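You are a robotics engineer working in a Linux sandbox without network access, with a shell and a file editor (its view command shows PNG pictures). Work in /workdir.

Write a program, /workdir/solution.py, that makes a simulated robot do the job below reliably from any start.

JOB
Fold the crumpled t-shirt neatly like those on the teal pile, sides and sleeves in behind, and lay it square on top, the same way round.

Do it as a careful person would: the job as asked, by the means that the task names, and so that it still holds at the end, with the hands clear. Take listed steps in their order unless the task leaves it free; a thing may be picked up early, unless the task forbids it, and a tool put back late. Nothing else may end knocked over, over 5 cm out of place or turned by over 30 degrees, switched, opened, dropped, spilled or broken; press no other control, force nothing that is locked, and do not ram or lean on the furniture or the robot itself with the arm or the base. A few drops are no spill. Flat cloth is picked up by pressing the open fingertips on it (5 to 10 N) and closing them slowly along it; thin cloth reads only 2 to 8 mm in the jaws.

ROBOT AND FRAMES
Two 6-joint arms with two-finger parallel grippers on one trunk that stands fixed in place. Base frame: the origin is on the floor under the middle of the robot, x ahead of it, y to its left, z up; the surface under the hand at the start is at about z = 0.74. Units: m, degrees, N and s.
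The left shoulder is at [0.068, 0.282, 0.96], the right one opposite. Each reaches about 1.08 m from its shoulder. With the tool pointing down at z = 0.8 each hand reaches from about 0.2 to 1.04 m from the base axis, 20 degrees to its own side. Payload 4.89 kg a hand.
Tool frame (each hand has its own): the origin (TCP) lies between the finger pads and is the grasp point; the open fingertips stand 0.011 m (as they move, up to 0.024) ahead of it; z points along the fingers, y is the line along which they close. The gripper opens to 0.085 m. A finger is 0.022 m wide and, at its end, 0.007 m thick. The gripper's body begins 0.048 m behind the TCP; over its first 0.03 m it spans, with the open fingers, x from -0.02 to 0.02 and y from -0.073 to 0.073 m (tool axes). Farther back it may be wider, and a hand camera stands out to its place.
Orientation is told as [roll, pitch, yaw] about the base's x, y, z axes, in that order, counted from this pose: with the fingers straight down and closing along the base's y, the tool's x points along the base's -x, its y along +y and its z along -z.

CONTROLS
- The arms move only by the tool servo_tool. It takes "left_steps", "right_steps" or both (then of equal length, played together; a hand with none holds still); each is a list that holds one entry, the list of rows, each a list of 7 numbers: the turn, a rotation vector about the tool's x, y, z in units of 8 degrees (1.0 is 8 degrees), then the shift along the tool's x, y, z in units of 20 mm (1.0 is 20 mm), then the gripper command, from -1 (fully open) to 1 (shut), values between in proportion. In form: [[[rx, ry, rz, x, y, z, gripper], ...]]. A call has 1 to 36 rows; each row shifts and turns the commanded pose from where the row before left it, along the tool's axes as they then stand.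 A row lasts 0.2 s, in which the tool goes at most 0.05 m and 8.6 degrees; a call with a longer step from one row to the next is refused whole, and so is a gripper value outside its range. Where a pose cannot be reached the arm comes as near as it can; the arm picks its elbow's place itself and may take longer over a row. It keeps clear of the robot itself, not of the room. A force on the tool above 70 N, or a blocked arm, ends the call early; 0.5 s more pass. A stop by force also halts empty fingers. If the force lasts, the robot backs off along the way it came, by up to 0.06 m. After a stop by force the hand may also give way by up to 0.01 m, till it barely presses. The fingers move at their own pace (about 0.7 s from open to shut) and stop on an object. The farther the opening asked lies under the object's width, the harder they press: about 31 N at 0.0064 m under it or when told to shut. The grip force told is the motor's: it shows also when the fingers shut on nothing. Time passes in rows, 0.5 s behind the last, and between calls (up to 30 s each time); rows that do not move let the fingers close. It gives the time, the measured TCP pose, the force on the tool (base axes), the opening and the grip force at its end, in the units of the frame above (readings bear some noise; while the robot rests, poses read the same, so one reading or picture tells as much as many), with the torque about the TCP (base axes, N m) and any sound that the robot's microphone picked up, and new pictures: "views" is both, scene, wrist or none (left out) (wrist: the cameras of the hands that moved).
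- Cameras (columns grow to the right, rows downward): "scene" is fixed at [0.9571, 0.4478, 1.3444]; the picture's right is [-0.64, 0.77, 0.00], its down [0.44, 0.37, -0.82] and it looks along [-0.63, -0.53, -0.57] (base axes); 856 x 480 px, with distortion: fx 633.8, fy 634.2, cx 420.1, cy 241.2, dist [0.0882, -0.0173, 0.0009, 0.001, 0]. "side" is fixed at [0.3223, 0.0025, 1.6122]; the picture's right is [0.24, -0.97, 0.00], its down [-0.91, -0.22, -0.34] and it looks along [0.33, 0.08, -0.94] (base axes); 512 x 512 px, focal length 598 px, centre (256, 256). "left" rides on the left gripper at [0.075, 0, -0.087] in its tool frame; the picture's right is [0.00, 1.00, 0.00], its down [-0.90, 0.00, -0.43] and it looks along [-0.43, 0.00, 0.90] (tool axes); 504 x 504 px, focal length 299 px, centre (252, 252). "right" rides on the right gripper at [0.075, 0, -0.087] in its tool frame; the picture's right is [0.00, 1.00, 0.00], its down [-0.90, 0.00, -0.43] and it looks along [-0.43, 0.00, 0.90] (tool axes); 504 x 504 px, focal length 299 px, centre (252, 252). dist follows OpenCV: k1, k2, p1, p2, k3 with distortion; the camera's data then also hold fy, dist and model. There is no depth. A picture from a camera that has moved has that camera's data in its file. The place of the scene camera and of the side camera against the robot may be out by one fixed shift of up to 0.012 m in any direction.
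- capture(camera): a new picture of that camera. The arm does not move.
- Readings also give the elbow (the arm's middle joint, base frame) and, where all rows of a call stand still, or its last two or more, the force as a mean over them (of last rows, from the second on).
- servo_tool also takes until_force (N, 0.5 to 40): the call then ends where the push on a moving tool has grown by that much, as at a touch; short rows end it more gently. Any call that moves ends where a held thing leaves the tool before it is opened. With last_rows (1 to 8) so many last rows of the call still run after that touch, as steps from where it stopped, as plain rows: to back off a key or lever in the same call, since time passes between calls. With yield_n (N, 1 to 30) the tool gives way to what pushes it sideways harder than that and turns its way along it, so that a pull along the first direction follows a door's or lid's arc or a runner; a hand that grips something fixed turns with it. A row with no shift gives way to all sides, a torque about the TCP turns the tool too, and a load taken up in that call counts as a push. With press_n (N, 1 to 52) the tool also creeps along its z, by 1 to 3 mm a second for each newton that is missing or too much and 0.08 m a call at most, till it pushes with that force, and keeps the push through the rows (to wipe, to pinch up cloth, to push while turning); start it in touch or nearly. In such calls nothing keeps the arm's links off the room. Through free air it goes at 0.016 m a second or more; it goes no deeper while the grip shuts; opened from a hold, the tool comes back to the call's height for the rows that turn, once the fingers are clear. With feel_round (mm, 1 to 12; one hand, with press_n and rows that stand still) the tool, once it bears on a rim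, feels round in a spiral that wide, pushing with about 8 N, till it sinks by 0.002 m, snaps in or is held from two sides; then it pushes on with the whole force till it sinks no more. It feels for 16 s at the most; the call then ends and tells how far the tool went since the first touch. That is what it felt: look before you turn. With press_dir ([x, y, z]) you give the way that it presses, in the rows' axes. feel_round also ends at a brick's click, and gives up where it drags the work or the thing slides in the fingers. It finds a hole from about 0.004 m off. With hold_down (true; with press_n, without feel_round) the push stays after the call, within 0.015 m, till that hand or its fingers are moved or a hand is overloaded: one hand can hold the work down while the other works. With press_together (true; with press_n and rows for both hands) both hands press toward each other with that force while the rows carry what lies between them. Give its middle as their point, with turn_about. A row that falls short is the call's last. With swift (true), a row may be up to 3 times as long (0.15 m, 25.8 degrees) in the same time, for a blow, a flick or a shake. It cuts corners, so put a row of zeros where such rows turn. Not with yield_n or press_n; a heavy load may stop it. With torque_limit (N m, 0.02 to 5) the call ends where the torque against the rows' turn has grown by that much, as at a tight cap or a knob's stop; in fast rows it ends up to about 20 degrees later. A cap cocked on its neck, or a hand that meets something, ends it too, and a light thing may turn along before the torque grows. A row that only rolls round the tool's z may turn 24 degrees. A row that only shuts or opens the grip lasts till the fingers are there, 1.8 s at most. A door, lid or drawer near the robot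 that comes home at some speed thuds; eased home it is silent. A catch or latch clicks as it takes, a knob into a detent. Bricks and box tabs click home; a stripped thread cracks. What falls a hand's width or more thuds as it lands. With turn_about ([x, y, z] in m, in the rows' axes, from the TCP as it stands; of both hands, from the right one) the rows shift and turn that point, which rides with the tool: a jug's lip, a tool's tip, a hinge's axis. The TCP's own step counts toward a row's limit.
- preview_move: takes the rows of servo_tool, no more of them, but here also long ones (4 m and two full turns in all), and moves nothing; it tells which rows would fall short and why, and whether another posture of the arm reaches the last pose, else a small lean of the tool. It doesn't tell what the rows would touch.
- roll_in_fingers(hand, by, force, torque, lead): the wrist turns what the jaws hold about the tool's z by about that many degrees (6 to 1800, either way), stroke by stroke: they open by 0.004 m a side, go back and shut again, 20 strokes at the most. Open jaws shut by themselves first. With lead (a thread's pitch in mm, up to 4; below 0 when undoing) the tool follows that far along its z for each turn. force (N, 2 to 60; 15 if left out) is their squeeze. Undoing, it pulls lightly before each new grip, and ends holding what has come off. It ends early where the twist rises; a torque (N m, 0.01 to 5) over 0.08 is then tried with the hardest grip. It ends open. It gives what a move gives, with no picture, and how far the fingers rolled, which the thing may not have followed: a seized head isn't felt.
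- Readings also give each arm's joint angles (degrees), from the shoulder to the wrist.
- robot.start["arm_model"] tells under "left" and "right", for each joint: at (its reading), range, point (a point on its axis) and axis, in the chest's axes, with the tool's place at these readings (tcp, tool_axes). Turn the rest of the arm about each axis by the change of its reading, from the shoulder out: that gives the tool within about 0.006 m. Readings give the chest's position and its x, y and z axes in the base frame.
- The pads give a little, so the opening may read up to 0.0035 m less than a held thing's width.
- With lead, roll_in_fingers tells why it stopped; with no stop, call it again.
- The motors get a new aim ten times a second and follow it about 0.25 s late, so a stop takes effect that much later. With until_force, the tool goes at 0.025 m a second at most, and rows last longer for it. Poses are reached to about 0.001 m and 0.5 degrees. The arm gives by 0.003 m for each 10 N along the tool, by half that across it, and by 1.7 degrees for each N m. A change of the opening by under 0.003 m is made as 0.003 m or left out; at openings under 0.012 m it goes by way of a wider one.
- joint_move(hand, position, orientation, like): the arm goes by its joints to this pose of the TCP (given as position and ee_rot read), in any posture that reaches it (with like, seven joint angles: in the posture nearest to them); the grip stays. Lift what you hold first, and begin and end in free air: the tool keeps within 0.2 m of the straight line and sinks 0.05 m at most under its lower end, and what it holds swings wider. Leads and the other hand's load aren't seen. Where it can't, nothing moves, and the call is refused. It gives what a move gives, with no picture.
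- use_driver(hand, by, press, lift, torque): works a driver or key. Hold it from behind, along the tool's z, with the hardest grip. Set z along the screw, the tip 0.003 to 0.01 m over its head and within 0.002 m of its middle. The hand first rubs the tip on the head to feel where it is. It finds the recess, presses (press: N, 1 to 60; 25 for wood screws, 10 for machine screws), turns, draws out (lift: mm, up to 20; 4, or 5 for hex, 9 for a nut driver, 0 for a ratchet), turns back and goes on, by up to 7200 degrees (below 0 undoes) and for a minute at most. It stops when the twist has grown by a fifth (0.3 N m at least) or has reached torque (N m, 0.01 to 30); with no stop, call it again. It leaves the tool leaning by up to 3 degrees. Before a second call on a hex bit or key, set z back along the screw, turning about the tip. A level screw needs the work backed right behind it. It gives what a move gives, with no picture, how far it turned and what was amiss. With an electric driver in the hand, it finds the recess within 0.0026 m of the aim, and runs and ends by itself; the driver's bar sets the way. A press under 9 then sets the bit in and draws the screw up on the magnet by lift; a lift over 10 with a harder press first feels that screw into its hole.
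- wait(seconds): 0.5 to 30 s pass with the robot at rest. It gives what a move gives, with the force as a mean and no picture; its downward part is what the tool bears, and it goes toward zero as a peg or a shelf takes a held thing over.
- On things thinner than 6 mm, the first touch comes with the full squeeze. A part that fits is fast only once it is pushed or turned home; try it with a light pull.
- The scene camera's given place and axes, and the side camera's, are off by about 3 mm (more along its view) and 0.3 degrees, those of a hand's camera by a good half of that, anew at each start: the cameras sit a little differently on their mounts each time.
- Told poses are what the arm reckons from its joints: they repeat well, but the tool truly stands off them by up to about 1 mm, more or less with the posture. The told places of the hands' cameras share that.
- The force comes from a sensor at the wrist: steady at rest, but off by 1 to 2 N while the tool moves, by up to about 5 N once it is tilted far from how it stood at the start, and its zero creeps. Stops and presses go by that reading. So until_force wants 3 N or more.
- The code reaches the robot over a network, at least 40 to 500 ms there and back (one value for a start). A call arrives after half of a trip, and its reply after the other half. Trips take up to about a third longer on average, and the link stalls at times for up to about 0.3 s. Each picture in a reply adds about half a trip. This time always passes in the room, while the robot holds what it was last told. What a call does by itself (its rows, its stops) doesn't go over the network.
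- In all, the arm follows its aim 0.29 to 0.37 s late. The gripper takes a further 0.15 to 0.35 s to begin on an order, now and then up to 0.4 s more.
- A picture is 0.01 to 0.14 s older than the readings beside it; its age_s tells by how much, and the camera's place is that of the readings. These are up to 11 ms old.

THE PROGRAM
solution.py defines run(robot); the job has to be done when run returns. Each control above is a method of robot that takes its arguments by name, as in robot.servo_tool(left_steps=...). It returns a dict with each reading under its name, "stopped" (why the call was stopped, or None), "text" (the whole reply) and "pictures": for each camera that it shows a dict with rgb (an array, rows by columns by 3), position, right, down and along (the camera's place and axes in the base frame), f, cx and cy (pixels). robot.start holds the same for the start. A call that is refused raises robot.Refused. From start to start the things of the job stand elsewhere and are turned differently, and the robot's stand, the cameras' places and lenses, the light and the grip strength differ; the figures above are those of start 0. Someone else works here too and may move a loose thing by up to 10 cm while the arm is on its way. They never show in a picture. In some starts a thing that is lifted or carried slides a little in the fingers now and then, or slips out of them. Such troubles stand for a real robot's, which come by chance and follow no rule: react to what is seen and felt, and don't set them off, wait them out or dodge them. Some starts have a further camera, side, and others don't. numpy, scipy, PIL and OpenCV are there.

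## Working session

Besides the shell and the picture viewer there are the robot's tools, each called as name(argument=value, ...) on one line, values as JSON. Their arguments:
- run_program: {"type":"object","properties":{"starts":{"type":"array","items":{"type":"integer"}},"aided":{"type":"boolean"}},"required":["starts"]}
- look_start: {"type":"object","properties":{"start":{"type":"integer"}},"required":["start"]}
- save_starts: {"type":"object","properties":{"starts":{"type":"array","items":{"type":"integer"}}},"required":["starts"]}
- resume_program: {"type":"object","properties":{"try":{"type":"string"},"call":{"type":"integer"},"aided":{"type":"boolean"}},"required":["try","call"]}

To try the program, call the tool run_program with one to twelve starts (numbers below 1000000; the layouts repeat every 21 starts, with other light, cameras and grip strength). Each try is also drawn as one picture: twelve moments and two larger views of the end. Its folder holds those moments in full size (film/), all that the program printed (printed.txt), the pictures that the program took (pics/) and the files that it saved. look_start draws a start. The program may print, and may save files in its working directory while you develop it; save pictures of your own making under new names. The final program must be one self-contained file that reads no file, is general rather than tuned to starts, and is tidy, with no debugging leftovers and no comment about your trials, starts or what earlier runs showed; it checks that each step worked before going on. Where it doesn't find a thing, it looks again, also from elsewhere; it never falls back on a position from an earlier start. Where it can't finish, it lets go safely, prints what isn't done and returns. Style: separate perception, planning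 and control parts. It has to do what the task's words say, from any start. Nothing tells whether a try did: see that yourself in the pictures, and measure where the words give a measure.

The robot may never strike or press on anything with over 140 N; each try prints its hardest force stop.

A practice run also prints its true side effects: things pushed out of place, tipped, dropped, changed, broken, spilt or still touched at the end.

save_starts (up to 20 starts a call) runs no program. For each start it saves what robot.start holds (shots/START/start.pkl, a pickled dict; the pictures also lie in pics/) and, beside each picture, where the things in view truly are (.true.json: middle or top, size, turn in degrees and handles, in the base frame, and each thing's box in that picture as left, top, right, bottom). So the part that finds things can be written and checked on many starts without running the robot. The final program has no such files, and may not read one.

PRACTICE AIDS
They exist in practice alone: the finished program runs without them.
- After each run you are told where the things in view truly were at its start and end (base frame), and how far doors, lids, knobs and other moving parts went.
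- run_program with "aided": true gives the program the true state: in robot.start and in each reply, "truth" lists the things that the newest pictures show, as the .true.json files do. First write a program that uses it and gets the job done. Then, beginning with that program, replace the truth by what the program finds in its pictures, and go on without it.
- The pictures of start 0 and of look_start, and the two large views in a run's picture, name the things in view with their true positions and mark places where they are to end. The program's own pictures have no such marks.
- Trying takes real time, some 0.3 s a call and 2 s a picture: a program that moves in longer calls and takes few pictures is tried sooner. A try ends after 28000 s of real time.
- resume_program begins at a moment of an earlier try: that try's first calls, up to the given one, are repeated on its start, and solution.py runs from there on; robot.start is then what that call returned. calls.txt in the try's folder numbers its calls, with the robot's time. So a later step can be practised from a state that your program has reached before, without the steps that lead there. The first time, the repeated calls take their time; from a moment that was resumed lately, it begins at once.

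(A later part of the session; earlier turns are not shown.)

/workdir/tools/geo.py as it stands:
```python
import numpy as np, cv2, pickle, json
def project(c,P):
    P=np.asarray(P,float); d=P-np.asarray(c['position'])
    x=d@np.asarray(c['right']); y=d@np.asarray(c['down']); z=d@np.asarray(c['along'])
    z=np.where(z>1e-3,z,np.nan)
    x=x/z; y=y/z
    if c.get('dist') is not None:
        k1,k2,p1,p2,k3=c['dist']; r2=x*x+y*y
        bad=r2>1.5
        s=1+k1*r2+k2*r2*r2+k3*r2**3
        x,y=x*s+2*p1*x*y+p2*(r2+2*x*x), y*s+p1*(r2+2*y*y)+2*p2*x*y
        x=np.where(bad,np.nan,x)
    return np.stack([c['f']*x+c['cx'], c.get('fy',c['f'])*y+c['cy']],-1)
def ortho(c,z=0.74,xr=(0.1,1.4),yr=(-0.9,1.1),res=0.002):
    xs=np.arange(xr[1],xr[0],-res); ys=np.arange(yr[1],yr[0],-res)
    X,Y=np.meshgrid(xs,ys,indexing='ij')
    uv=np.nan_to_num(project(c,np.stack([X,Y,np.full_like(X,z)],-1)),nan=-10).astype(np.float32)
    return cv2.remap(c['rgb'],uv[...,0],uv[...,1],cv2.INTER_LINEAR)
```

```bash
cd /workdir; cat src/e_job.py; cat src/z_dev.py tools/r1.py
```

```text
# ------------------------------------------------------------------------------------------------
# The job
# ------------------------------------------------------------------------------------------------

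LOOK_Z = 1.28
SURVEY = [((0.66, 0.36), (0.66, -0.26)), ((0.85, 0.3), (0.85, -0.1)), ((0.45, 0.2), (0.45, -0.35))]
HEAP_AREA = 0.02            # the least that the shirt covers when all of it is on the table
CORNER_TO_CORNER = 0.47     # the least length of the shirt when it is drawn out by a corner
MAX_STEPS = 24
END_LEAN = 20


class Folding:
    def __init__(self, robot):
        self.room = Room()
        self.arms = Arms(robot, self.room)
        self.focus = None       # where the shirt is expected
        self.turn = {}          # for each hand, its yaw less the heading of what it holds
        self.corner = 90        # the heading of the corner by which the shirt is next shaken out
        self.steps = []         # those done since the shirt was last shaken out

    # Looking

    def survey(self):
        """Find the pile, the shirt and the table's bounds."""
        for targets in SURVEY:
            self.arms.move({hand: self.room.viewpoint(hand, target, LOOK_Z)
                            for hand, target in zip(HANDS, targets)}, gap=JAWS_OPEN, look=True)
            pictures = [self.arms.picture(hand) for hand in ("right", "left")]
            self.room.pile = self.room.pile or find_pile(pictures[0]) or find_pile(pictures[1])
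            if self.room.pile is None:
                continue
            shirt = max((Shirt(picture, self.room.pile) for picture in pictures), key=lambda seen: seen.area)
            if shirt.found:
                self.focus = shirt.middle
                self.room.near, self.room.far, self.room.left = find_table(pictures[1], shirt.middle)
                return
        raise StepFailed("the shirt or the pile was not found")

    def look(self):
        """Look at the whole shirt with the left hand, and at the pile with the right."""
        if self.focus is None:
            self.survey()
        for height in (LOOK_Z, LOOK_Z + 0.06):
            left = self.room.viewpoint("left", self.focus, height)
            x, y = self.room.pile.origin
            right = self.room.viewpoint("right", (x, min(y, left[1] - 0.28)), 1.15, left)
            self.arms.move({"left": left, "right": right}, gap=JAWS_OPEN, look=True)
            self.room.pile = find_pile(self.arms.picture("right"), self.room.pile) or self.room.pile
            shirt = Shirt(self.arms.picture("left"), self.room.pile)
            if shirt.found:
                self.focus = (shirt.points.min(0) + shirt.points.max(0)) / 2
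                if shirt.whole:
                    break
        return shirt

    def glance(self):
        """Look at the shirt with the right hand while the left holds it."""
        view = self.room.viewpoint("right", self.focus, LOOK_Z, self.arms.at("left"))
        self.arms.move({"right": view}, gap=JAWS_OPEN, look=True)
        shirt = Shirt(self.arms.picture("right"), self.room.pile)
        if not shirt.found:
            raise StepFailed("the shirt is not in sight")
        return shirt

    # Handling

    def grasp(self, shirt, targets, gap=PINCH_GAP):
        """Pinch the shirt at a point for each hand, closing across the target frame's heading."""
        grips = {}
        other = self.arms.at("left") if self.arms.holds("left") else None
        for hand in HANDS:
            if hand in targets:
                other = grips[hand] = self.room.pinching(hand, targets[hand].origin, targets[hand].heading, other)[0]
        above = {hand: shifted(grips[hand], up=0.1) if hand in grips else PARKED[hand]
                 for hand in HANDS if not self.arms.holds(hand)}
        self.arms.move(above, gap=gap, look=True)
        for hand, grip in grips.items():
            close_up = TopView(self.arms.picture(hand), shirt.view.height, jaws_open=False)
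            if close_up.differs_from(shirt.view, grip[:2], 0.05):
                raise StepFailed("the shirt has moved")
        self.arms.pinch(grips, gap)
        self.turn.update({hand: grips[hand][3] - targets[hand].heading for hand in grips})
        return grips

    def grasp_corner(self, shirt, hand, scores):
        """Pinch the corner with the highest score; the heading of what is held is out of the cloth."""
        tip = shirt.tip(scores - (self.room.from_pile(shirt.points) < 0.02))
        yaw = wrapped(tip.heading - 25, 180) + 25
        self.grasp(shirt, {hand: Frame(tip.at(0.019), yaw)})
        self.turn[hand] = wrapped(self.turn[hand] + yaw - tip.heading - 180)

    def holding(self, hand, point, z, heading, lean=(0.0, 0.0)):
        """The pose that has what a hand holds at a point and at this heading."""
        return pose(point, z, heading + self.turn[hand], lean)

    def follow(self, waypoints, speed=FAST, **options):
        self.arms.move({hand: [waypoint[hand] for waypoint in waypoints] for hand in HANDS}, speed, **options)

    def trail(self):
        """Hang the shirt from the left hand and draw it out on the table."""
        lane = plan_trail(self.room)
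        stations = [(-0.03, 1.34)] * 5 + [(-0.01, 1.275), (0.48, 0.83), (0.52, 0.77)]
        yaw = wrapped(lane.heading + self.turn["left"])
        here = self.arms.at("left")
        path = [shifted(here, up=max(0.0, 1.0 - here[2]))] + [pose(lane.at(ahead), z, yaw) for ahead, z in stations]
        self.follow([{"left": station, "right": PARKED["right"]} for station in path])
        self.focus = lane.at(0.14)
        return lane

    def hang_between_corners(self):
        """Stretch the shirt between the two held corners and lay it down, moving away from the robot."""
        hem = plan_spread(self.room)

        def pair(ahead, z, span):
            middle = min(0.0, 0.25 - span / 2)
            return {hand: pose(hem.at(ahead, middle + SIDE[hand] * span / 2), z,
                               wrapped(hem.heading + SIDE[hand] * 90 + self.turn[hand])) for hand in HANDS}

        loose = min(self.arms.spacing() - 0.01, 0.43)
        raised = {hand: shifted(self.arms.at(hand), up=0.15) for hand in HANDS}
        self.follow([raised] + [pair(0.0, 1.22, loose)] * 3)
        span = self.arms.stretch(0.6) - 0.012
        run = self.room.run_ahead(hem, 0.24, 0.77, 0.34)
        stations = [(-0.03, 1.14)] * 4 + [(-0.02, 1.09), (run - 0.04, 1.125 - run), (run, 0.77)]
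        self.follow([pair(ahead, z, span) for ahead, z in stations], STEADY)
        self.focus = hem.at(0.16)
        return hem

    def shake_out(self, shirt):
        """Go from corner to corner till the shirt hangs by its sleeves and lies with its hem to the robot.

        The left hand takes what should be a sleeve. Drawn out by it, the shirt has its other sleeve at
        the right of its far end; if a hem corner is taken for that, the sleeve next lies nearest.
        """
        offsets = shirt.points - shirt.middle
        self.grasp_corner(shirt, "left", offsets @ unit(self.corner) + np.linalg.norm(offsets, axis=1))
        self.corner = 90
        lane = self.trail()
        shirt = self.glance()
        if distance(shirt.points, self.arms.at("left")[:2]).max() < CORNER_TO_CORNER:
            self.corner = lane.heading + 180
            self.arms.release(["left"])
            return
        scores = shirt.points @ unit(lane.heading - 130)
        for _ in range(2):
            self.grasp_corner(shirt, "right", scores)
            hem = self.hang_between_corners()
            self.arms.release(["right"])
            shirt = self.glance()
            if shirt.hem(hem.heading):
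                self.arms.release(["left"])
                return
            scores = -hem.to_local(shirt.points)[:, 0]
        self.lay_aside()

    def spread(self, shirt):
        """Hang the shirt from its hem corners and lay it out flat, moving towards the robot.

        Where the hands can't go as far as the collar should lie, the spare length is laid in a pleat.
        """
        hem = shirt.hem(0)
        corners = dict(zip(("right", "left"), shirt.near_corners(hem.heading)))
        self.grasp(shirt, {hand: Frame(corner, hem.heading).moved(HEM_INSET, -SIDE[hand] * 0.02)
                           for hand, corner in corners.items()})
        goal = plan_spread(self.room)

        def pair(ahead, z, span):
            return {hand: self.holding(hand, goal.at(ahead, SIDE[hand] * span / 2), z, goal.heading)
                    for hand in HANDS}

        loose = self.arms.spacing() - PINCH_GAP
        self.follow([pair(0.05, 0.86, loose), pair(0.24, HANG_Z + 0.05, loose)])
        span = self.arms.stretch(loose + 0.08) - 0.01
        run = self.room.run_ahead(goal, span / 2, HANG_Z + 0.02, LENGTH + 0.02)
        stations = [(run, HANG_Z + 0.04)] * 5 + [(run - 0.005, HANG_Z)]
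        pleat = (LENGTH + 0.02 - run) / 2
        if pleat > 0.01:
            turning = HANG_Z - (run - 0.065)
            stations += [(0.06, turning), (0.06 + pleat, turning - pleat)]
        stations += [(0.05, TABLE_Z + 0.035), (HEM_INSET, TABLE_Z + 0.016)]
        down = {hand: self.room.pinching(hand, goal.at(HEM_INSET, SIDE[hand] * span / 2), goal.heading)[0]
                for hand in HANDS}
        self.follow([pair(ahead, z, span) for ahead, z in stations] + [down], STEADY)
        self.arms.unpinch(HANDS)
        self.focus = goal.at(run / 2)
        self.corner = goal.heading - 55

    def grasp_side(self, shirt, side, at_hem):
        """Pinch a side's fold line at the shoulder and at the hem; gives the frame of that line at the hem."""
        outline = shirt.outline
        top = outline.mark.moved(SHOULDER, SIDE[side] * SIDE_FOLD)
        foot = outline.mark.moved(outline.hem_at(at_hem) + HEM_HOLD, at_hem)
        self.grasp(shirt, {"left": top, "right": foot})
        return Frame(foot.origin, heading_of(top.origin - foot.origin)).moved(-HEM_HOLD)

    def side_line(self, frame, span, lefts, z):
        """The right hand near the hem and the left one at the shoulder, each so far left in a frame."""
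        shoulder, hem = np.broadcast_to(lefts, 2)
        ahead = HEM_HOLD + np.sqrt(span ** 2 - (shoulder - hem) ** 2)
        return {"left": self.holding("left", frame.at(ahead, shoulder), TABLE_Z + z, frame.heading),
                "right": self.holding("right", frame.at(HEM_HOLD, hem), TABLE_Z + z, frame.heading)}

    def tuck_right(self, shirt):
        """Hang the shirt from its right fold line and lay it down over the trailing side and sleeve."""
        line = self.grasp_side(shirt, "right", -SIDE_FOLD_AT_HEM)
        goal = plan_folding(self.room)
        raised = {hand: shifted(self.arms.at(hand), 0.02 * line.left, 0.05) for hand in HANDS}
        span = max(self.arms.spacing(), SHOULDER_HOLD - HEM_HOLD) + 0.007
        midway = Frame((line.origin + goal.origin) / 2, (line.heading + goal.heading) / 2)
        stations = [(0.1, 0.38)] + [(LAYING_START, 0.37)] * 4
        stations += [(LAYING_START, 0.335), (0.195, 0.255), (-0.045, 0.03), (0.016 - SIDE_FOLD, 0.014)]
        self.follow([raised, self.side_line(midway, span - 0.015, 0.02, 0.2)]
                    + [self.side_line(goal, span, *station) for station in stations], STEADY)
        self.arms.release(HANDS, 0.02, -0.025 * goal.left)
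        self.focus = goal.at(LENGTH / 2, 0.06)

    def tuck_left(self, shirt):
        """Lift the left fold line over the body and lower it outwards over the trailing side and sleeve."""
        outline = shirt.outline
        line = self.grasp_side(shirt, "left", 2 * SIDE_FOLD_AT_HEM - outline.edge("right")(-outline.length))
        span = self.arms.spacing() + 0.003
        stations = [(-0.02, 0.04)] + [(-0.165, 0.168)] * 3 + [(-0.15, 0.135), (-0.03, 0.03), (0.0, 0.014)]
        self.follow([self.side_line(line, span, *station) for station in stations], STEADY)
        self.arms.release(HANDS, 0.02, 0.025 * line.left)
        self.focus = line.at(LENGTH / 2, -SIDE_FOLD)

    def stack(self, shirt):
        """Lift the shirt across its middle and lay it on the pile, so that the hem half goes under."""
        fold = shirt.outline.cross_fold()
        grips = self.grasp(shirt, {hand: Frame(fold.at(0, SIDE[hand] * STACK_HALF), fold.heading - SIDE[hand] * 90)
                                   for hand in HANDS}, gap=0.05)

        def over(frame, ahead, z, lean=0):
            return {hand: carried(grips[hand], fold, frame.moved(ahead), PILE_Z + z, lean) for hand in HANDS}

        self.follow([over(fold, 0, 0.27)] + [over(self.room.pile, 0.13, 0.26)] * 4, STEADY, look=True)
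        pile = self.room.pile
        for hand in HANDS:
            seen = find_pile(self.arms.picture(hand), pile, jaws_open=False)
            if seen and distance(seen.origin, pile.origin) > 0.015:
                self.room.pile = seen
        pile = self.room.pile
        stations = [(0.13, 0.25, 0), (0.126, 0.215, 0.2 * END_LEAN), (-0.07, 0.035, 0.9 * END_LEAN), (-0.1, 0.018, END_LEAN)]
        self.follow([over(pile, *station) for station in stations], SLOW)
        self.arms.release(HANDS, 0.022, -0.03 * pile.ahead)
        view = self.room.viewpoint("right", pile.origin, 1.15, PARKED["left"])
        self.arms.move({"left": PARKED["left"], "right": view}, gap=JAWS_OPEN, look=True)
        if not lies_square(self.arms.picture("right"), pile):
            raise StepFailed("the shirt does not lie square on the pile")

    def take_off(self, _shirt):
        """Take a badly laid shirt off the pile and draw it out on the table."""
        pile = self.room.pile
        grip = self.room.pinching("left", pile.at(-0.06, 0.04), pile.heading, PARKED["right"], STACK_Z + 0.01)[0]
        self.arms.move({"left": shifted(grip, up=0.1), "right": PARKED["right"]}, gap=PINCH_GAP)
        self.arms.pinch({"left": grip}, PINCH_GAP)
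        self.turn["left"] = 0
        self.lay_aside()

    def lay_aside(self):
        """Draw the shirt out by the left hand and let it go, so that a corner lies at its far end."""
        self.corner = self.trail().heading + 180
        self.arms.release(["left"])

    def put_down(self):
        """Bring what is still in the air back to the free part of the table, and let go."""
        lifted = [hand for hand in HANDS if self.arms.holds(hand) and self.arms.at(hand)[2] > PILE_Z]
        with suppress(StepFailed):
            if "left" in lifted:
                self.arms.release(["right"])
                self.lay_aside()
            elif lifted:
                lane = plan_trail(self.room)
                self.focus = lane.at(0.1)
                self.follow([{"left": pose(lane.at(0.5), 1.05), "right": pose(lane.at(0.06), z, self.arms.yaw["right"])}
                             for z in (1.25, 1.25, 0.8)])
        self.arms.let_go()

    # Deciding

    def next_step(self, shirt):
        """The step that the shirt's state calls for."""
        if self.stack in self.steps and shirt.area < HEAP_AREA:
            return self.take_off
        if not shirt.found:
            self.focus = None
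            raise StepFailed("the shirt is not in sight")
        outline = shirt.outline
        steps = []
        if outline and outline.spread_out and -30 < outline.mark.heading < 100:
            self.corner = outline.mark.heading + 55
            if outline.full_length and outline.is_tucked("right"):
                if outline.is_tucked("left"):
                    steps.append(self.stack)
                elif outline.is_open("left"):
                    steps.append(self.tuck_left)
            elif outline.is_open("right"):
                steps.append(self.tuck_right)
        face_down = not outline and self.spread in self.steps
        if shirt.hem(0) and not face_down:
            steps.append(self.spread)
        return next((step for step in steps if self.steps.count(step) < 3), self.shake_out)

    def work(self):
        """Do step after step till the shirt lies folded on the pile; gives whether it does."""
        for _ in range(MAX_STEPS):
            try:
                shirt = self.look()
                step = self.next_step(shirt)
                self.steps = [] if step in (self.shake_out, self.take_off) else self.steps + [step]
                step(shirt)
                if step == self.stack:
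                    return True
            except StepFailed as failure:
                print(f"Looking again, as {failure}.")
                self.put_down()
        return False


def run(robot):
    if Folding(robot).work():
        print("The t-shirt lies folded on the pile.")
    else:
        print("Not done: the t-shirt does not lie folded on the pile.")
import time
class Spy:
    def __init__(s,robot):
        s.r=robot; s.start=robot.start; s.Refused=robot.Refused; s.n=0; s.t0=time.time(); s.truth=robot.start.get('truth')
    def __getattr__(s,name):
        def call(**k):
            r=getattr(s.r,name)(**k); s.n+=1
            import sys; f=sys._getframe(1); names=[]
            while f and f.f_code.co_name!='run': names.append(f.f_code.co_name); f=f.f_back
            tag='/'.join(n for n in names[::-1] if n not in('servo','move','follow'))
            if 'left_position' in r:
                print(f"[{s.n}] {tag} t={r['t']} real={time.time()-s.t0:.0f}",' | '.join(f"{h[0]} {np.round(r[h+'_position'],3).tolist()} {np.round(r[h+'_ee_rot']).astype(int).tolist()} F{np.linalg.norm(r[h+'_force']):.0f} g{r[h+'_finger_gap']*1000:.1f}" for h in HANDS),(r['stopped'] or '')[:90],*['REACH '+l[l.find('row'):][:200] for l in r['text'].split('\n') if 'out of reach' in l],flush=True)
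            return r
        return call
def fs(f): return None if f is None else (f.origin.round(3).tolist(),round(float(f.heading),1))
def tell(job,s):
    print('SHIRT area',round(s.area,3),'whole',s.whole,'mark',fs(s.mark),'hem',fs(s.hem(0)),'corners',np.round(s.near_corners(0),3).tolist(),'pile',fs(job.room.pile),flush=True)
    o=s.outline
    if o and len(o.aheads)>3: print('  OUTLINE collar %.3f length %.3f spread %s'%(o.collar,o.length,o.spread_out),*['| %s print %.3f hem %.3f min %.3f out %.3f tucked %s'%(h,o.edge(h)(0),o.edge(h)(-o.length),o.widths[h].min(),np.max(SIDE[h]*o.local[:,1]-o.edge(h)(o.local[:,0])),o.is_tucked(h)) for h in HANDS],flush=True)
    return s

_look=Folding.look; _next=Folding.next_step; _pf=plan_folding; _fp=find_pile; _ls=lies_square; _run=run
def look(self):
    s=_look(self); r=self.room
    if not self.steps: print('ROOM %.3f %.3f %.3f'%(r.near,r.far,r.left))
    return tell(self,s) if s.found else s
def next_step(self,s):
    step=_next(self,s); print('STEP',step.__name__); return step
Folding.look=look; Folding.next_step=next_step
def plan_folding(room):
    global END_LEAN
    x,y=room.pile.origin; END_LEAN=40 if x>0.85 else 0 if (x<0.67 and y>-0.03) else 20; print('END_LEAN',END_LEAN)
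    f=_pf(room); print('PLAN',fs(f)); return f
def find_pile(p,near=None,jaws_open=True):
    f=_fp(p,near,jaws_open)
    if not jaws_open: print('HOVER',fs(f))
    return f
def lies_square(picture,pile):
    v=TopView(picture,STACK_Z); reg=distance(GRID,pile.origin)<0.3; m=find_print(v,reg); L=pile.to_local(GRID[v.cloth&reg])
    print('INSPECT',_ls(picture,pile),'pile',fs(pile),'print',None if m is None else ((pile.to_local(m.origin)-PILE_PRINT).round(3).tolist(),round(m.heading-pile.heading,1)),'extent',L.min(0).round(3),L.max(0).round(3))
    return True if KEEP else _ls(picture,pile)
KEEP=True; MAX_STEPS=9
def run(robot):
    _run(Spy(robot)); print('.'*1500)
```

```bash
cd /workdir; cat tools/ends.py tools/log.sh tools/fake.py tools/t13.py tools/orth.py tools/mont.py; ls runs; ls runs/017_start13 runs/017_start13/pics; tools/log.sh 017 200 | head -150
```

```text
import sys,glob,re; sys.path.insert(0,'tools')
from geo import *
ims=[]
for d in sys.argv[1:]:
    T=open(f'runs/{d}/printed.txt').read(); m=re.findall(r'INSPECT \w+ pile \(\[(.*?)\], (.*?)\)',T)
    if not m: continue
    p=np.array(eval(m[-1][0])); h=float(m[-1][1]); f=sorted(glob.glob(f'runs/{d}/pics/*_right.png'))[-1]
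    c=json.load(open(f[:-4]+'.json')); c['rgb']=cv2.imread(f); H=0.23; res=0.0008
    o=ortho(c,0.8,(p[0]-H,p[0]+H),(p[1]-H,p[1]+H),res); n=o.shape[0]
    o=cv2.warpAffine(o,cv2.getRotationMatrix2D((n/2,n/2),-h,1),(n,n)); k=int(0.165/res); o=o[n//2-k:n//2+k,n//2-k:n//2+k].copy()
    g=np.clip(o*(100/np.median(o[k-60:k+60,k-60:k+60,1])),0,255).astype(np.uint8)
    for a,b,col in((.122,.1075,(0,0,255)),):
        cv2.rectangle(g,(int(k-b/res),int(k-a/res)),(int(k+b/res),int(k+a/res)),col,1)
    cv2.putText(g,d,(3,14),0,0.5,(255,0,0),1); ims.append(g)
cols=3 if len(ims)>4 else len(ims) if len(ims)<4 else 2
while len(ims)%cols: ims.append(ims[0]*0)
cv2.imwrite('view/a.jpg',np.vstack([np.hstack(ims[i:i+cols]) for i in range(0,len(ims),cols)]))
#!/bin/bash
for d in runs/$1_start*; do echo == $d; grep -v '^\.\.\.' $d/printed.txt | awk '!/^\[/ || /REACH/ {print}' | sed 's/np.float64//' | cut -c1-${2:-230}; done
"""kinematic stand-in with scripted shirt states: python3 tools/fake.py [layouts]"""
import sys,io,contextlib
exec(open('solution.py').read())
exec([l for l in open('tools/t8.py') if l.startswith('LAY=')][0])
FLAT=[(0,.174),(.283,.174),(.28,.215),(.365,.255),(.415,.147),(.455,.065),(.467,.05),(.455,0)]
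def outline(r,l):
    P=FLAT+[(a,-b) for a,b in FLAT[::-1]]
    return np.array([(a,np.clip(b,-r,l)) for a,b in P])
class Fake:
    class Refused(Exception): pass
    def __init__(s,lay):
        x0,px,py,a,w=lay; s.room=Room(x0,x0+.76,w,Frame((px,py),a)); s.t=0; s.worst=[]
        s.p={'left':np.array([.6,.32,1.0]),'right':np.array([.54,-.15,1.05])}; s.R={h:DOWNWARD.copy() for h in HANDS}; s.g={h:.085 for h in HANDS}; s.yaw={h:0 for h in HANDS}
        c=Frame((px+.03,py+.33),0); s.poly=c.to_table([(0,.146),(.1,.04),(.08,-.12),(-.03,-.1),(-.12,0)]); s.mark=None; s.start=s.rep([])
    def pic(s,h):
        R=s.R[h]; c=dict(position=s.p[h]+R@[.075,0,-.087],right=R[:,1],down=R@[-.9026,0,-.4305],along=R@[-.4305,0,.9026],f=299.,cx=252.,cy=252.)
        im=np.full((504,504,3),(150,110,60),np.uint8); r=s.room
        def px(P,z):
            d=np.column_stack([P,np.full(len(P),z)])-c['position']; k=np.maximum(d@c['along'],0.02)
            return np.int32(np.stack([252+299*(d@c['right'])/k,252+299*(d@c['down'])/k],1)*4)
        def dense(P): P=np.array(P); return np.vstack([np.linspace(a,b,30) for a,b in zip(P,np.roll(P,-1,0))])
        def ink(m,z):
            cv2.polylines(im,[px(m.to_table(ZIGZAG),z)],False,(220,220,210),3,cv2.LINE_AA,2); cv2.fillPoly(im,[px(m.to_table(LETTERING),z)],(200,210,200),cv2.LINE_AA,2)
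        cv2.fillPoly(im,[px(dense([(r.near,r.left),(r.far,r.left),(r.far,r.left-1.26),(r.near,r.left-1.26)]),.74)],(200,195,180),8,2)
        cv2.fillPoly(im,[px(dense(s.poly),.745)],(55,120,122),8,2)
        if s.mark: ink(s.mark,.745)
        cv2.fillPoly(im,[px(dense(r.pile.to_table([(.11,.1),(.11,-.1),(-.12,-.1),(-.12,.1)])),.779)],(55,120,122),8,2); ink(r.pile.moved(*PILE_PRINT),.779)
        c['rgb']=im; return c
    def rep(s,cams):
        d={'t':round(s.t,1),'stopped':None,'text':'','pictures':{c:s.pic(c) for c in cams}}
        for h in HANDS: d.update({h+'_position':s.p[h].round(4).tolist(),h+'_ee_rot':Rotation.from_matrix(s.R[h]@DOWNWARD).as_euler('xyz',degrees=True).round(1).tolist(),h+'_force':[0,0,0],h+'_finger_gap':max(s.g[h],.003)})
        return d
    def servo_tool(s,**k):
        H=[h for h in HANDS if h+'_steps' in k]
        n=len(k[H[0]+'_steps'][0]); assert 1<=n<=36; worst={}
        if 'until_force' in k: n=min(n,8)
        at=lambda h:pose_from_reading(s.p[h],Rotation.from_matrix(s.R[h]@DOWNWARD).as_euler('xyz',degrees=True),s.yaw[h])
        for i in range(n):
            for h in H:
                r=np.array(k[h+'_steps'][0][i]); assert np.linalg.norm(r[3:6])*.02<=0.05 and np.linalg.norm(r[:3])*8<=8.6 and abs(r[6])<=1,r
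                s.p[h]=s.p[h]+s.R[h]@r[3:6]*.02; s.R[h]=s.R[h]@Rotation.from_rotvec(r[:3]*8,degrees=True).as_matrix(); s.g[h]=(1-r[6])*.0425
                s.yaw[h]=at(h)[3]
            for h in H:
                q=at(h); worst.setdefault(h,[]).append((float(s.room.slack(h,q)),q.round(2).tolist()))
                worst.setdefault('pile',[]).append((max(float(s.room.from_pile(q[:2]))-.015,q[2]-PILE_Z),q.round(2).tolist()))
            worst.setdefault('arms',[]).append((float(Posture('left',at('left')).clearance(Posture('right',at('right')))),at('left').round(2).tolist()+at('right').round(2).tolist()))
        for h,w in worst.items():
            if min(w)[0]<0.0: print('LOW',h,round(min(w)[0],3),min(w)[1])
        s.t+=0.2*n+.7
        return s.rep(H if k.get('views') else [])
def after(name,fn):
    old=getattr(Folding,name)
    def new(self,*a,**k):
        r=old(self,*a,**k); fn(self); return r
    new.__name__=name; setattr(Folding,name,new)
def lay(f,r,l,mark=True): W.poly=f.to_table(outline(r,l)); W.mark=f.moved(HEM_TO_PRINT) if mark else None
def cone(j): W.poly=plan_trail(j.room).to_table([(.54,0),(.2,.1),(.02,0.03),(.1,-.02),(.04,-.1),(.3,-.08)])
after('trail',cone)
after('hang_between_corners',lambda j:lay(plan_spread(j.room).moved(0.02),1,1,False))
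def spr(j):
    f=plan_spread(j.room); cut=0.487-j.room.run_ahead(f,.15,HANG_Z+.02,.487); lay(f.moved(-cut),1,1); L=f.to_local(W.poly); L[:,0]=np.maximum(L[:,0],0); W.poly=f.to_table(L)
after('spread',spr)
after('tuck_right',lambda j:lay(Frame(_pf(j.room).origin,_pf(j.room).heading+2),.103,1))
after('tuck_left',lambda j:lay(Frame(_pf(j.room).at(0,.012),_pf(j.room).heading+2),.103,.103))
verbose='-v' in sys.argv
for k in [int(a) for a in sys.argv[1:] if a!='-v'] or LAY:
    W=Fake(LAY[k]); out=io.StringIO()
    try:
        with contextlib.redirect_stdout(out): run(W)
    finally:
        L=out.getvalue().split('\n'); print('== layout',k,'t',round(W.t))
        for i,l in enumerate(L):
            if verbose: print(l[:190])
            elif l.startswith('LOW'): print(l,'@',next(m for m in L[i:]+['[ ?'] if m[:1]=='[').split()[1])
            elif 'Looking again' in l or 'PLAN' in l or 'Not done' in l: print(l)
import sys,time
exec(''.join(open(f'src/{f}.py').read() for f in('a_base','b_see','c_plan')))
exec([l for l in open('tools/t8.py') if l.startswith('LAY=')][0])
SH=0.082
def ev(r,heading):
    footprint = shirt_footprint(SIDE_FOLD + 0.015, BODY_HALF-0.03, SIDE_FOLD + 0.015, BODY_HALF + 0.03) - (0.005, 0)
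    F=HEM_TO_PRINT-CROSS_FOLD
    moments = [(1,{'left':(F,SH+.012,None,-90),'right':(F,-SH+.012,None,90)}),(1, in_line(-SIDE_FOLD - 0.01, 0.76)), (1, in_line(SIDE_FOLD)),
               (0.5, {'left':(SHOULDER_HOLD,.275,1.1,0),'right':(HEM_HOLD,.17,1.1,0)}), (0.5, in_line(-0.07, 0.91))]
    xs = max(r.near, 0.36) + np.arange(0.0, 0.24, 0.005)
    ys = max(r.pile.origin[1], -0.3) + np.arange(0.1, 0.46, 0.005)
    x,y=(v.ravel() for v in np.meshgrid(xs,ys)); o=np.stack([x,y],-1); ax=np.stack([unit(heading),unit(heading+90)])
    cloth=o[:,None]+footprint@ax; cr=r.crowding(cloth); k=cr<0.001
    if not k.any(): return 'none'
    o=o[k]; o=o[np.argsort(distance(o+footprint.mean(0)@ax,(0.5,0)))[:60]]; C=[]; P=[]
    for w,places in moments:
        other=None; c=0
        for hand,(a,l,z,yaw) in places.items():
            p=o+(a,l)@ax; h=np.full(len(p),heading+yaw)
            other,cost=r.pinching(hand,p,h,other) if z is None else r.in_air(hand,pose(p,z,h),other); c=c+cost
        C.append(c); P.append(np.c_[other[:,3]-h,distance(other[:,4:],0),distance(other[:,:2],(.06,-.42))])
    C=np.array(C); b=C.sum(0).argmin()
    return f'({o[b,0]:.3f},{o[b,1]:5.3f}) '+' | '.join(f'{c:4.0f} yaw{p[b,0]:4.0f} ln{p[b,1]:3.0f} d{p[b,2]:.2f}' for c,p in zip(C[:,b],P))
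for k in [int(a) for a in sys.argv[1:]] or LAY:
    x0,px,py,a,w=LAY[k]; r=Room(x0,x0+.76,w,Frame((px,py),a)); print('layout',k,LAY[k])
    for h in (-5,0,5,10,15,20,25,30): print('   %3d'%h,ev(r,h))
import sys; sys.path.insert(0,'tools')
from geo import *
# orth.py out x0 x1 y0 y1 res cols pics...
out=sys.argv[1]; x0,x1,y0,y1,res=map(float,sys.argv[2:7]); cols=int(sys.argv[7]); ims=[]
for f in sys.argv[8:]:
    c=json.load(open(f[:-4]+'.json')); c['rgb']=cv2.imread(f)
    o=ortho(c,0.743,(x0,x1),(y0,y1),res)
    for x in np.arange(np.ceil(x0*10)/10,x1,0.1):
        r=int((x1-x)/res); cv2.line(o,(0,r),(12,r),(0,0,255),1); cv2.putText(o,f'{x:.1f}',(14,r+4),0,0.4,(0,0,255),1)
        for y in np.arange(np.ceil(y0*10)/10,y1,0.1): cv2.circle(o,(int((y1-y)/res),r),1,(0,0,255),-1)
    for y in np.arange(np.ceil(y0*10)/10,y1,0.1):
        r=int((y1-y)/res); cv2.putText(o,f'{y:.1f}',(r-10,12),0,0.4,(0,0,255),1)
    cv2.putText(o,f.split('/')[-1][:-4],(40,30),0,0.5,(255,0,0),1)
    ims.append(o)
while len(ims)%cols: ims.append(ims[0]*0)
cv2.imwrite(out,np.vstack([np.hstack(ims[i:i+cols]) for i in range(0,len(ims),cols)]),[cv2.IMWRITE_JPEG_QUALITY,90])
import sys,cv2,numpy as np
out=sys.argv[1]; cols=int(sys.argv[2]); h=int(sys.argv[3]); ims=[]
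for f in sys.argv[4:]:
    im=cv2.imread(f); im=cv2.resize(im,(int(im.shape[1]*h/im.shape[0]),h),interpolation=cv2.INTER_AREA if h<im.shape[0] else cv2.INTER_CUBIC)
    cv2.putText(im,f.split('/')[-1][:-4],(3,14),0,0.5,(0,0,255),1); ims.append(im)
rows=[np.hstack(ims[i:i+cols]) for i in range(0,len(ims),cols)]
W=max(r.shape[1] for r in rows)
cv2.imwrite(out,np.vstack([np.pad(r,((0,0),(0,W-r.shape[1]),(0,0))) for r in rows]),[cv2.IMWRITE_JPEG_QUALITY,90])
002_start0
003_start0
004_start0
005_start0
006_start0
007_start0
008_start0
009_start0
010_start0
011_start0
012_start0
013_start0
013_start11
013_start17
013_start2
013_start4
013_start5
013_start6
013_start8
014_start0
014_start11
014_start2
014_start6
014_start7
014_start8
015_start0
015_start1
015_start3
016_start0
016_start11
016_start2
016_start6
016_start7
016_start8
017_start13
017_start17
017_start2
017_start4
017_start6
017_start8
runs/017_start13:
calls.txt
film
film.png
pics
printed.txt
solution.py

runs/017_start13/pics:
000_left.json
000_left.png
000_right.json
000_right.png
000_scene.json
000_scene.png
000_side.json
000_side.png
001_left.json
001_left.png
001_right.json
001_right.png
002_left.json
002_left.png
002_right.json
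002_right.png
004_left.json
004_left.png
004_right.json
004_right.png
011_right.json
011_right.png
012_right.json
012_right.png
022_right.json
022_right.png
025_left.json
025_left.png
025_right.json
025_right.png
027_left.json
027_left.png
027_right.json
027_right.png
038_left.json
038_left.png
038_right.json
038_right.png
040_left.json
040_left.png
040_right.json
040_right.png
048_left.json
048_left.png
048_right.json
048_right.png
050_left.json
050_left.png
050_right.json
050_right.png
056_left.json
056_left.png
056_right.json
056_right.png
058_left.json
058_left.png
058_right.json
058_right.png
062_left.json
062_left.png
062_right.json
062_right.png
066_left.json
066_left.png
066_right.json
066_right.png
== runs/017_start13
ROOM 0.430 1.196 0.880
SHIRT area 0.034 whole True mark None hem None corners [[0.642, 0.246], [0.666, 0.456]] pile ([0.658, 0.006], -14.5)
STEP shake_out
ROOM 0.430 1.196 0.880
SHIRT area 0.13 whole True mark None hem ([0.503, 0.365], -3.8) corners [[0.492, 0.198], [0.514, 0.532]] pile ([0.658, 0.006], -14.5)
STEP spread
SHIRT area 0.166 whole True mark ([0.83, 0.358], -9.5) hem ([0.48, 0.418], -8.6) corners [[0.456, 0.26], [0.504, 0.576]] pile ([0.658, 0.006], -14.5)
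  OUTLINE collar 0.119 length 0.358 spread True | left print 0.196 hem 0.162 min 0.165 out 0.011 tucked False | right print 0.205 hem 0.153 min 0.156 out 0.019 tucked False
STEP tuck_right
END_LEAN 0
PLAN ([0.49, 0.246], 20.0)
SHIRT area 0.14 whole True mark ([0.832, 0.372], 23.5) hem None corners [[0.524, 0.152], [0.432, 0.404]] pile ([0.658, 0.006], -14.5)
  OUTLINE collar 0.120 length 0.366 spread True | left print 0.234 hem 0.164 min 0.182 out 0.040 tucked False | right print 0.107 hem 0.090 min 0.089 out 0.001 tucked True
STEP tuck_left
SHIRT area 0.096 whole True mark ([0.828, 0.39], 22.5) hem None corners [[0.524, 0.158], [0.46, 0.334]] pile ([0.658, 0.006], -14.5)
  OUTLINE collar 0.113 length 0.367 spread True | left print 0.095 hem 0.091 min 0.090 out 0.002 tucked True | right print 0.113 hem 0.103 min 0.104 out 0.001 tucked True
STEP stack
HOVER ([0.654, 0.012], -14.0)
HOVER ([0.66, 0.008], -14.0)
INSPECT True pile ([0.658, 0.006], -14.5) print ([0.014, 0.002], (0.5)) extent [-0.118 -0.131] [0.124 0.122]
The t-shirt lies folded on the pile.
== runs/017_start17
ROOM 0.530 1.294 0.932
SHIRT area 0.034 whole True mark None hem None corners [[0.718, 0.332], [0.782, 0.528]] pile ([0.697, 0.048], -4.0)
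STEP shake_out
ROOM 0.530 1.294 0.932
SHIRT area 0.121 whole True mark None hem ([0.62, 0.4], -2.8) corners [[0.612, 0.234], [0.628, 0.566]] pile ([0.697, 0.048], -4.0)
STEP spread
SHIRT area 0.116 whole True mark ([0.812, 0.422], -9.5) hem None corners [[0.564, 0.308], [0.62, 0.612]] pile ([0.697, 0.048], -4.0)
  OUTLINE collar 0.117 length 0.228 spread True | left print 0.194 hem 0.146 min 0.152 out 0.008 tucked False | right print 0.206 hem 0.153 min 0.150 out 0.017 tucked False
STEP tuck_right
END_LEAN 20
PLAN ([0.54, 0.298], 0.0)
SHIRT area 0.135 whole True mark ([0.898, 0.302], 4.0) hem None corners [[0.546, 0.198], [0.538, 0.466]] pile ([0.697, 0.048], -4.0)
  OUTLINE collar 0.116 length 0.360 spread True | left print 0.225 hem 0.164 min 0.179 out 0.040 tucked False | right print 0.108 hem 0.079 min 0.079 out 0.001 tucked True
STEP tuck_left
[35] work/tuck_left/grasp_side/grasp t=152.3 real=1001 l [0.87, 0.392, 0.996] [0, 0, 3] F1 g40.5 | r [0.568, 0.294, 0.947] [-44, 18, 128] F4 g40.5  REACH row 20 (row 20: the arm would meet the other a
Looking again, as the left hand fell short.
SHIRT area 0.135 whole True mark ([0.898, 0.302], 4.0) hem None corners [[0.544, 0.196], [0.538, 0.464]] pile ([0.697, 0.048], -4.0)
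  OUTLINE collar 0.116 length 0.362 spread True | left print 0.225 hem 0.164 min 0.178 out 0.041 tucked False | right print 0.108 hem 0.079 min 0.079 out 0.002 tucked True
STEP tuck_left
Looking again, as stopped in row 4 (left hand): the arm was blocked (arm near the other arm); the commanded pose is now the measured one.
SHIRT area 0.135 whole True mark ([0.898, 0.302], 4.0) hem None corners [[0.544, 0.196], [0.538, 0.464]] pile ([0.697, 0.048], -4.0)
  OUTLINE collar 0.116 length 0.362 spread True | left print 0.225 hem 0.163 min 0.177 out 0.041 tucked False | right print 0.109 hem 0.079 min 0.079 out 0.002 tucked True
STEP tuck_left
Looking again, as stopped in row 3 (left hand): the arm was blocked (arm near the other arm); the commanded pose is now the measured one.
SHIRT area 0.135 whole True mark ([0.898, 0.302], 4.0) hem None corners [[0.544, 0.196], [0.538, 0.466]] pile ([0.697, 0.048], -4.0)
  OUTLINE collar 0.116 length 0.362 spread True | left print 0.225 hem 0.164 min 0.179 out 0.040 tucked False | right print 0.108 hem 0.078 min 0.079 out 0.003 tucked True
STEP shake_out
ROOM 0.530 1.294 0.932
SHIRT area 0.119 whole True mark None hem ([0.621, 0.398], -3.8) corners [[0.61, 0.234], [0.632, 0.562]] pile ([0.697, 0.048], -4.0)
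STEP spread
SHIRT area 0.106 whole True mark ([0.792, 0.432], -14.0) hem ([0.589, 0.453], -9.6) corners [[0.562, 0.294], [0.616, 0.612]] pile ([0.697, 0.048], -4.0)
  OUTLINE collar 0.116 length 0.207 spread True | left print 0.193 hem 0.132 min 0.134 out 0.004 tucked False | right print 0.178 hem 0.189 min 0.150 out 0.025 tucked False
STEP tuck_right
END_LEAN 20
PLAN ([0.54, 0.298], 0.0)
Not done: the t-shirt does not lie folded on the pile.
== runs/017_start2
ROOM 0.376 1.042 0.626
SHIRT area 0.034 whole True mark None hem None corners [[0.422, -0.054], [0.446, 0.112]] pile ([0.51, -0.363], 20.0)
STEP shake_out
ROOM 0.376 1.042 0.626
SHIRT area 0.128 whole True mark None hem ([0.425, 0.037], 3.0) corners [[0.434, -0.132], [0.416, 0.206]] pile ([0.51, -0.363], 20.0)
STEP spread
SHIRT area 0.161 whole True mark ([0.748, 0.094], 2.0) hem ([0.394, 0.075], 2.2) corners [[0.4, -0.084], [0.388, 0.234]] pile ([0.51, -0.363], 20.0)
  OUTLINE collar 0.118 length 0.359 spread True | left print 0.188 hem 0.155 min 0.156 out 0.009 tucked False | right print 0.193 hem 0.161 min 0.166 out 0.021 tucked False
STEP tuck_right
END_LEAN 20
PLAN ([0.446, -0.05], 25.0)
SHIRT area 0.136 whole True mark ([0.776, 0.104], 28.5) hem None corners [[0.488, -0.144], [0.386, 0.1]] pile ([0.51, -0.363], 20.0)
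  OUTLINE collar 0.117 length 0.368 spread True | left print 0.221 hem 0.163 min 0.180 out 0.035 tucked False | right print 0.107 hem 0.084 min 0.085 out 0.002 tucked True
STEP tuck_left
SHIRT area 0.094 whole True mark ([0.772, 0.12], 28.0) hem None corners [[0.486, -0.13], [0.408, 0.038]] pile ([0.51, -0.363], 20.0)
  OUTLINE collar 0.114 length 0.366 spread True | left print 0.096 hem 0.099 min 0.094 out 0.004 tucked True | right print 0.108 hem 0.095 min 0.092 out 0.002 tucked True
STEP stack
HOVER ([0.506, -0.361], 20.5)
HOVER None
INSPECT True pile ([0.51, -0.363], 20.0) print ([0.014, 0.008], (0.0)) extent [-0.116 -0.105] [0.123 0.119]
The t-shirt lies folded on the pile.
== runs/017_start4
ROOM 0.530 1.296 0.930
SHIRT area 0.033 whole True mark None hem None corners [[0.754, 0.244], [0.79, 0.406]] pile ([0.818, 0.044], 26.5)
STEP shake_out
ROOM 0.530 1.296 0.930
SHIRT area 0.135 whole True mark None hem ([0.552, 0.426], 4.0) corners [[0.564, 0.254], [0.54, 0.598]] pile ([0.818, 0.044], 26.5)
STEP spread
SHIRT area 0.108 whole True mark ([0.742, 0.45], -3.5) hem ([0.54, 0.459], 0.0) corners [[0.54, 0.3], [0.54, 0.618]] pile ([0.818, 0.044], 26.5)
  OUTLINE collar 0.113 length 0.205 spread True | left print 0.198 hem 0.151 min 0.159 out 0.008 tucked False | right print 0.195 hem 0.160 min 0.164 out 0.004 tucked False
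STEP tuck_right
END_LEAN 20
PLAN ([0.59, 0.234], 20.0)
SHIRT area 0.135 whole True mark ([0.928, 0.356], 24.5) hem None corners [[0.626, 0.142], [0.528, 0.38]] pile ([0.818, 0.044], 26.5)
  OUTLINE collar 0.113 length 0.364 spread True | left print 0.233 hem 0.165 min 0.182 out 0.037 tucked False | right print 0.103 hem 0.073 min 0.077 out 0.003 tucked True
STEP tuck_left
SHIRT area 0.096 whole True mark ([0.926, 0.37], 23.0) hem None corners [[0.624, 0.146], [0.548, 0.326]] pile ([0.818, 0.044], 26.5)
  OUTLINE collar 0.108 length 0.367 spread True | left print 0.099 hem 0.107 min 0.098 out 0.007 tucked True | right print 0.109 hem 0.092 min 0.091 out 0.002 tucked True
STEP stack
HOVER ([0.818, 0.046], 27.0)
HOVER None
INSPECT True pile ([0.818, 0.044], 26.5) print ([0.017, 0.003], (4.0)) extent [-0.122 -0.117] [0.124 0.118]
The t-shirt lies folded on the pile.
== runs/017_start6
ROOM 0.484 1.248 0.960
SHIRT area 0.033 whole True mark None hem None corners [[0.666, 0.388], [0.698, 0.526]] pile ([0.8, 0.082], 17.5)
STEP shake_out
ROOM 0.484 1.248 0.960
SHIRT area 0.123 whole True mark None hem ([0.55, 0.422], 10.4) corners [[0.58, 0.258], [0.52, 0.586]] pile ([0.8, 0.082], 17.5)
STEP spread
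SHIRT area 0.113 whole True mark ([0.722, 0.478], -5.5) hem ([0.49, 0.481], -0.7) corners [[0.488, 0.32], [0.492, 0.642]] pile ([0.8, 0.082], 17.5)
  OUTLINE collar 0.096 length 0.234 spread True | left print 0.192 hem 0.144 min 0.142 out 0.011 tucked False | right print 0.206 hem 0.174 min 0.175 out 0.018 tucked False
STEP tuck_right
END_LEAN 20
PLAN ([0.524, 0.292], 10.0)
SHIRT area 0.13 whole True mark ([0.872, 0.354], 17.0) hem None corners [[0.54, 0.196], [0.476, 0.434]] pile ([0.8, 0.082], 17.5)
  OUTLINE collar 0.107 length 0.360 spread False | left print 0.241 hem 0.156 min 0.185 out 0.036 tucked False | right print 0.105 hem 0.040 min 0.056 out 0.015 tucked False
STEP shake_out
ROOM 0.484 1.248 0.960
SHIRT area 0.112 whole True mark None hem ([0.58, 0.377], 16.1) corners [[0.624, 0.22], [0.536, 0.54]] pile ([0.8, 0.082], 17.5)
STEP spread
SHIRT area 0.113 whole True mark ([0.714, 0.482], -7.0) hem ([0.492, 0.486], -0.7) corners [[0.49, 0.326], [0.494, 0.646]] pile ([0.8, 0.082], 17.5)
  OUTLINE collar 0.110 length 0.225 spread True | left print 0.191 hem 0.139 min 0.145 out 0.006 tucked False | right print 0.208 hem 0.175 min 0.179 out 0.019 tucked False
STEP tuck_right
END_LEAN 20
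PLAN ([0.524, 0.292], 10.0)
SHIRT area 0.132 whole True mark ([0.866, 0.356], 17.0) hem None corners [[0.54, 0.194], [0.476, 0.428]] pile ([0.8, 0.082], 17.5)
  OUTLINE collar 0.114 length 0.358 spread True | left print 0.235 hem 0.159 min 0.179 out 0.035 tucked False | right print 0.104 hem 0.060 min 0.062 out 0.006 tucked False
STEP shake_out
ROOM 0.484 1.248 0.960
SHIRT area 0.102 whole True mark None hem ([0.615, 0.347], 22.0) corners [[0.676, 0.196], [0.556, 0.502]] pile ([0.8, 0.082], 17.5)
STEP spread
SHIRT area 0.109 whole True mark ([0.702, 0.476], -5.5) hem None corners [[0.494, 0.338], [0.496, 0.638]] pile ([0.8, 0.082], 17.5)
  OUTLINE collar 0.114 length 0.210 spread True | left print 0.191 hem 0.138 min 0.145 out 0.006 tucked False | right print 0.208 hem 0.153 min 0.157 out 0.020 tucked False
STEP tuck_right
END_LEAN 20
PLAN ([0.524, 0.292], 10.0)
Not done: the t-shirt does not lie folded on the pile.
== runs/017_start8
ROOM 0.580 1.342 0.780
SHIRT area 0.034 whole True mark None hem None corners [[0.774, 0.158], [0.794, 0.362]] pile ([0.864, -0.069], -7.5)
STEP shake_out
ROOM 0.580 1.342 0.780
SHIRT area 0.123 whole True mark None hem ([0.653, 0.272], 3.8) corners [[0.664, 0.106], [0.642, 0.438]] pile ([0.864, -0.069], -7.5)
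STEP spread
SHIRT area 0.13 whole True mark ([0.866, 0.3], -7.5) hem None corners [[0.59, 0.176], [0.616, 0.486]] pile ([0.864, -0.069], -7.5)
  OUTLINE collar 0.117 length 0.266 spread True | left print 0.199 hem 0.152 min 0.154 out 0.014 tucked False | right print 0.199 hem 0.155 min 0.156 out 0.020 tucked False
STEP tuck_right
END_LEAN 40
PLAN ([0.64, 0.141], 20.0)
```

```bash
cd /workdir; python3 tools/ends.py 017_start2 017_start4 017_start8 017_start13; ls view
```

```text
a.jpg
a.png
b.jpg
c.jpg
o.jpg
sheet0.jpg
sheet1.jpg
sheet2.jpg
sheet3.jpg
```

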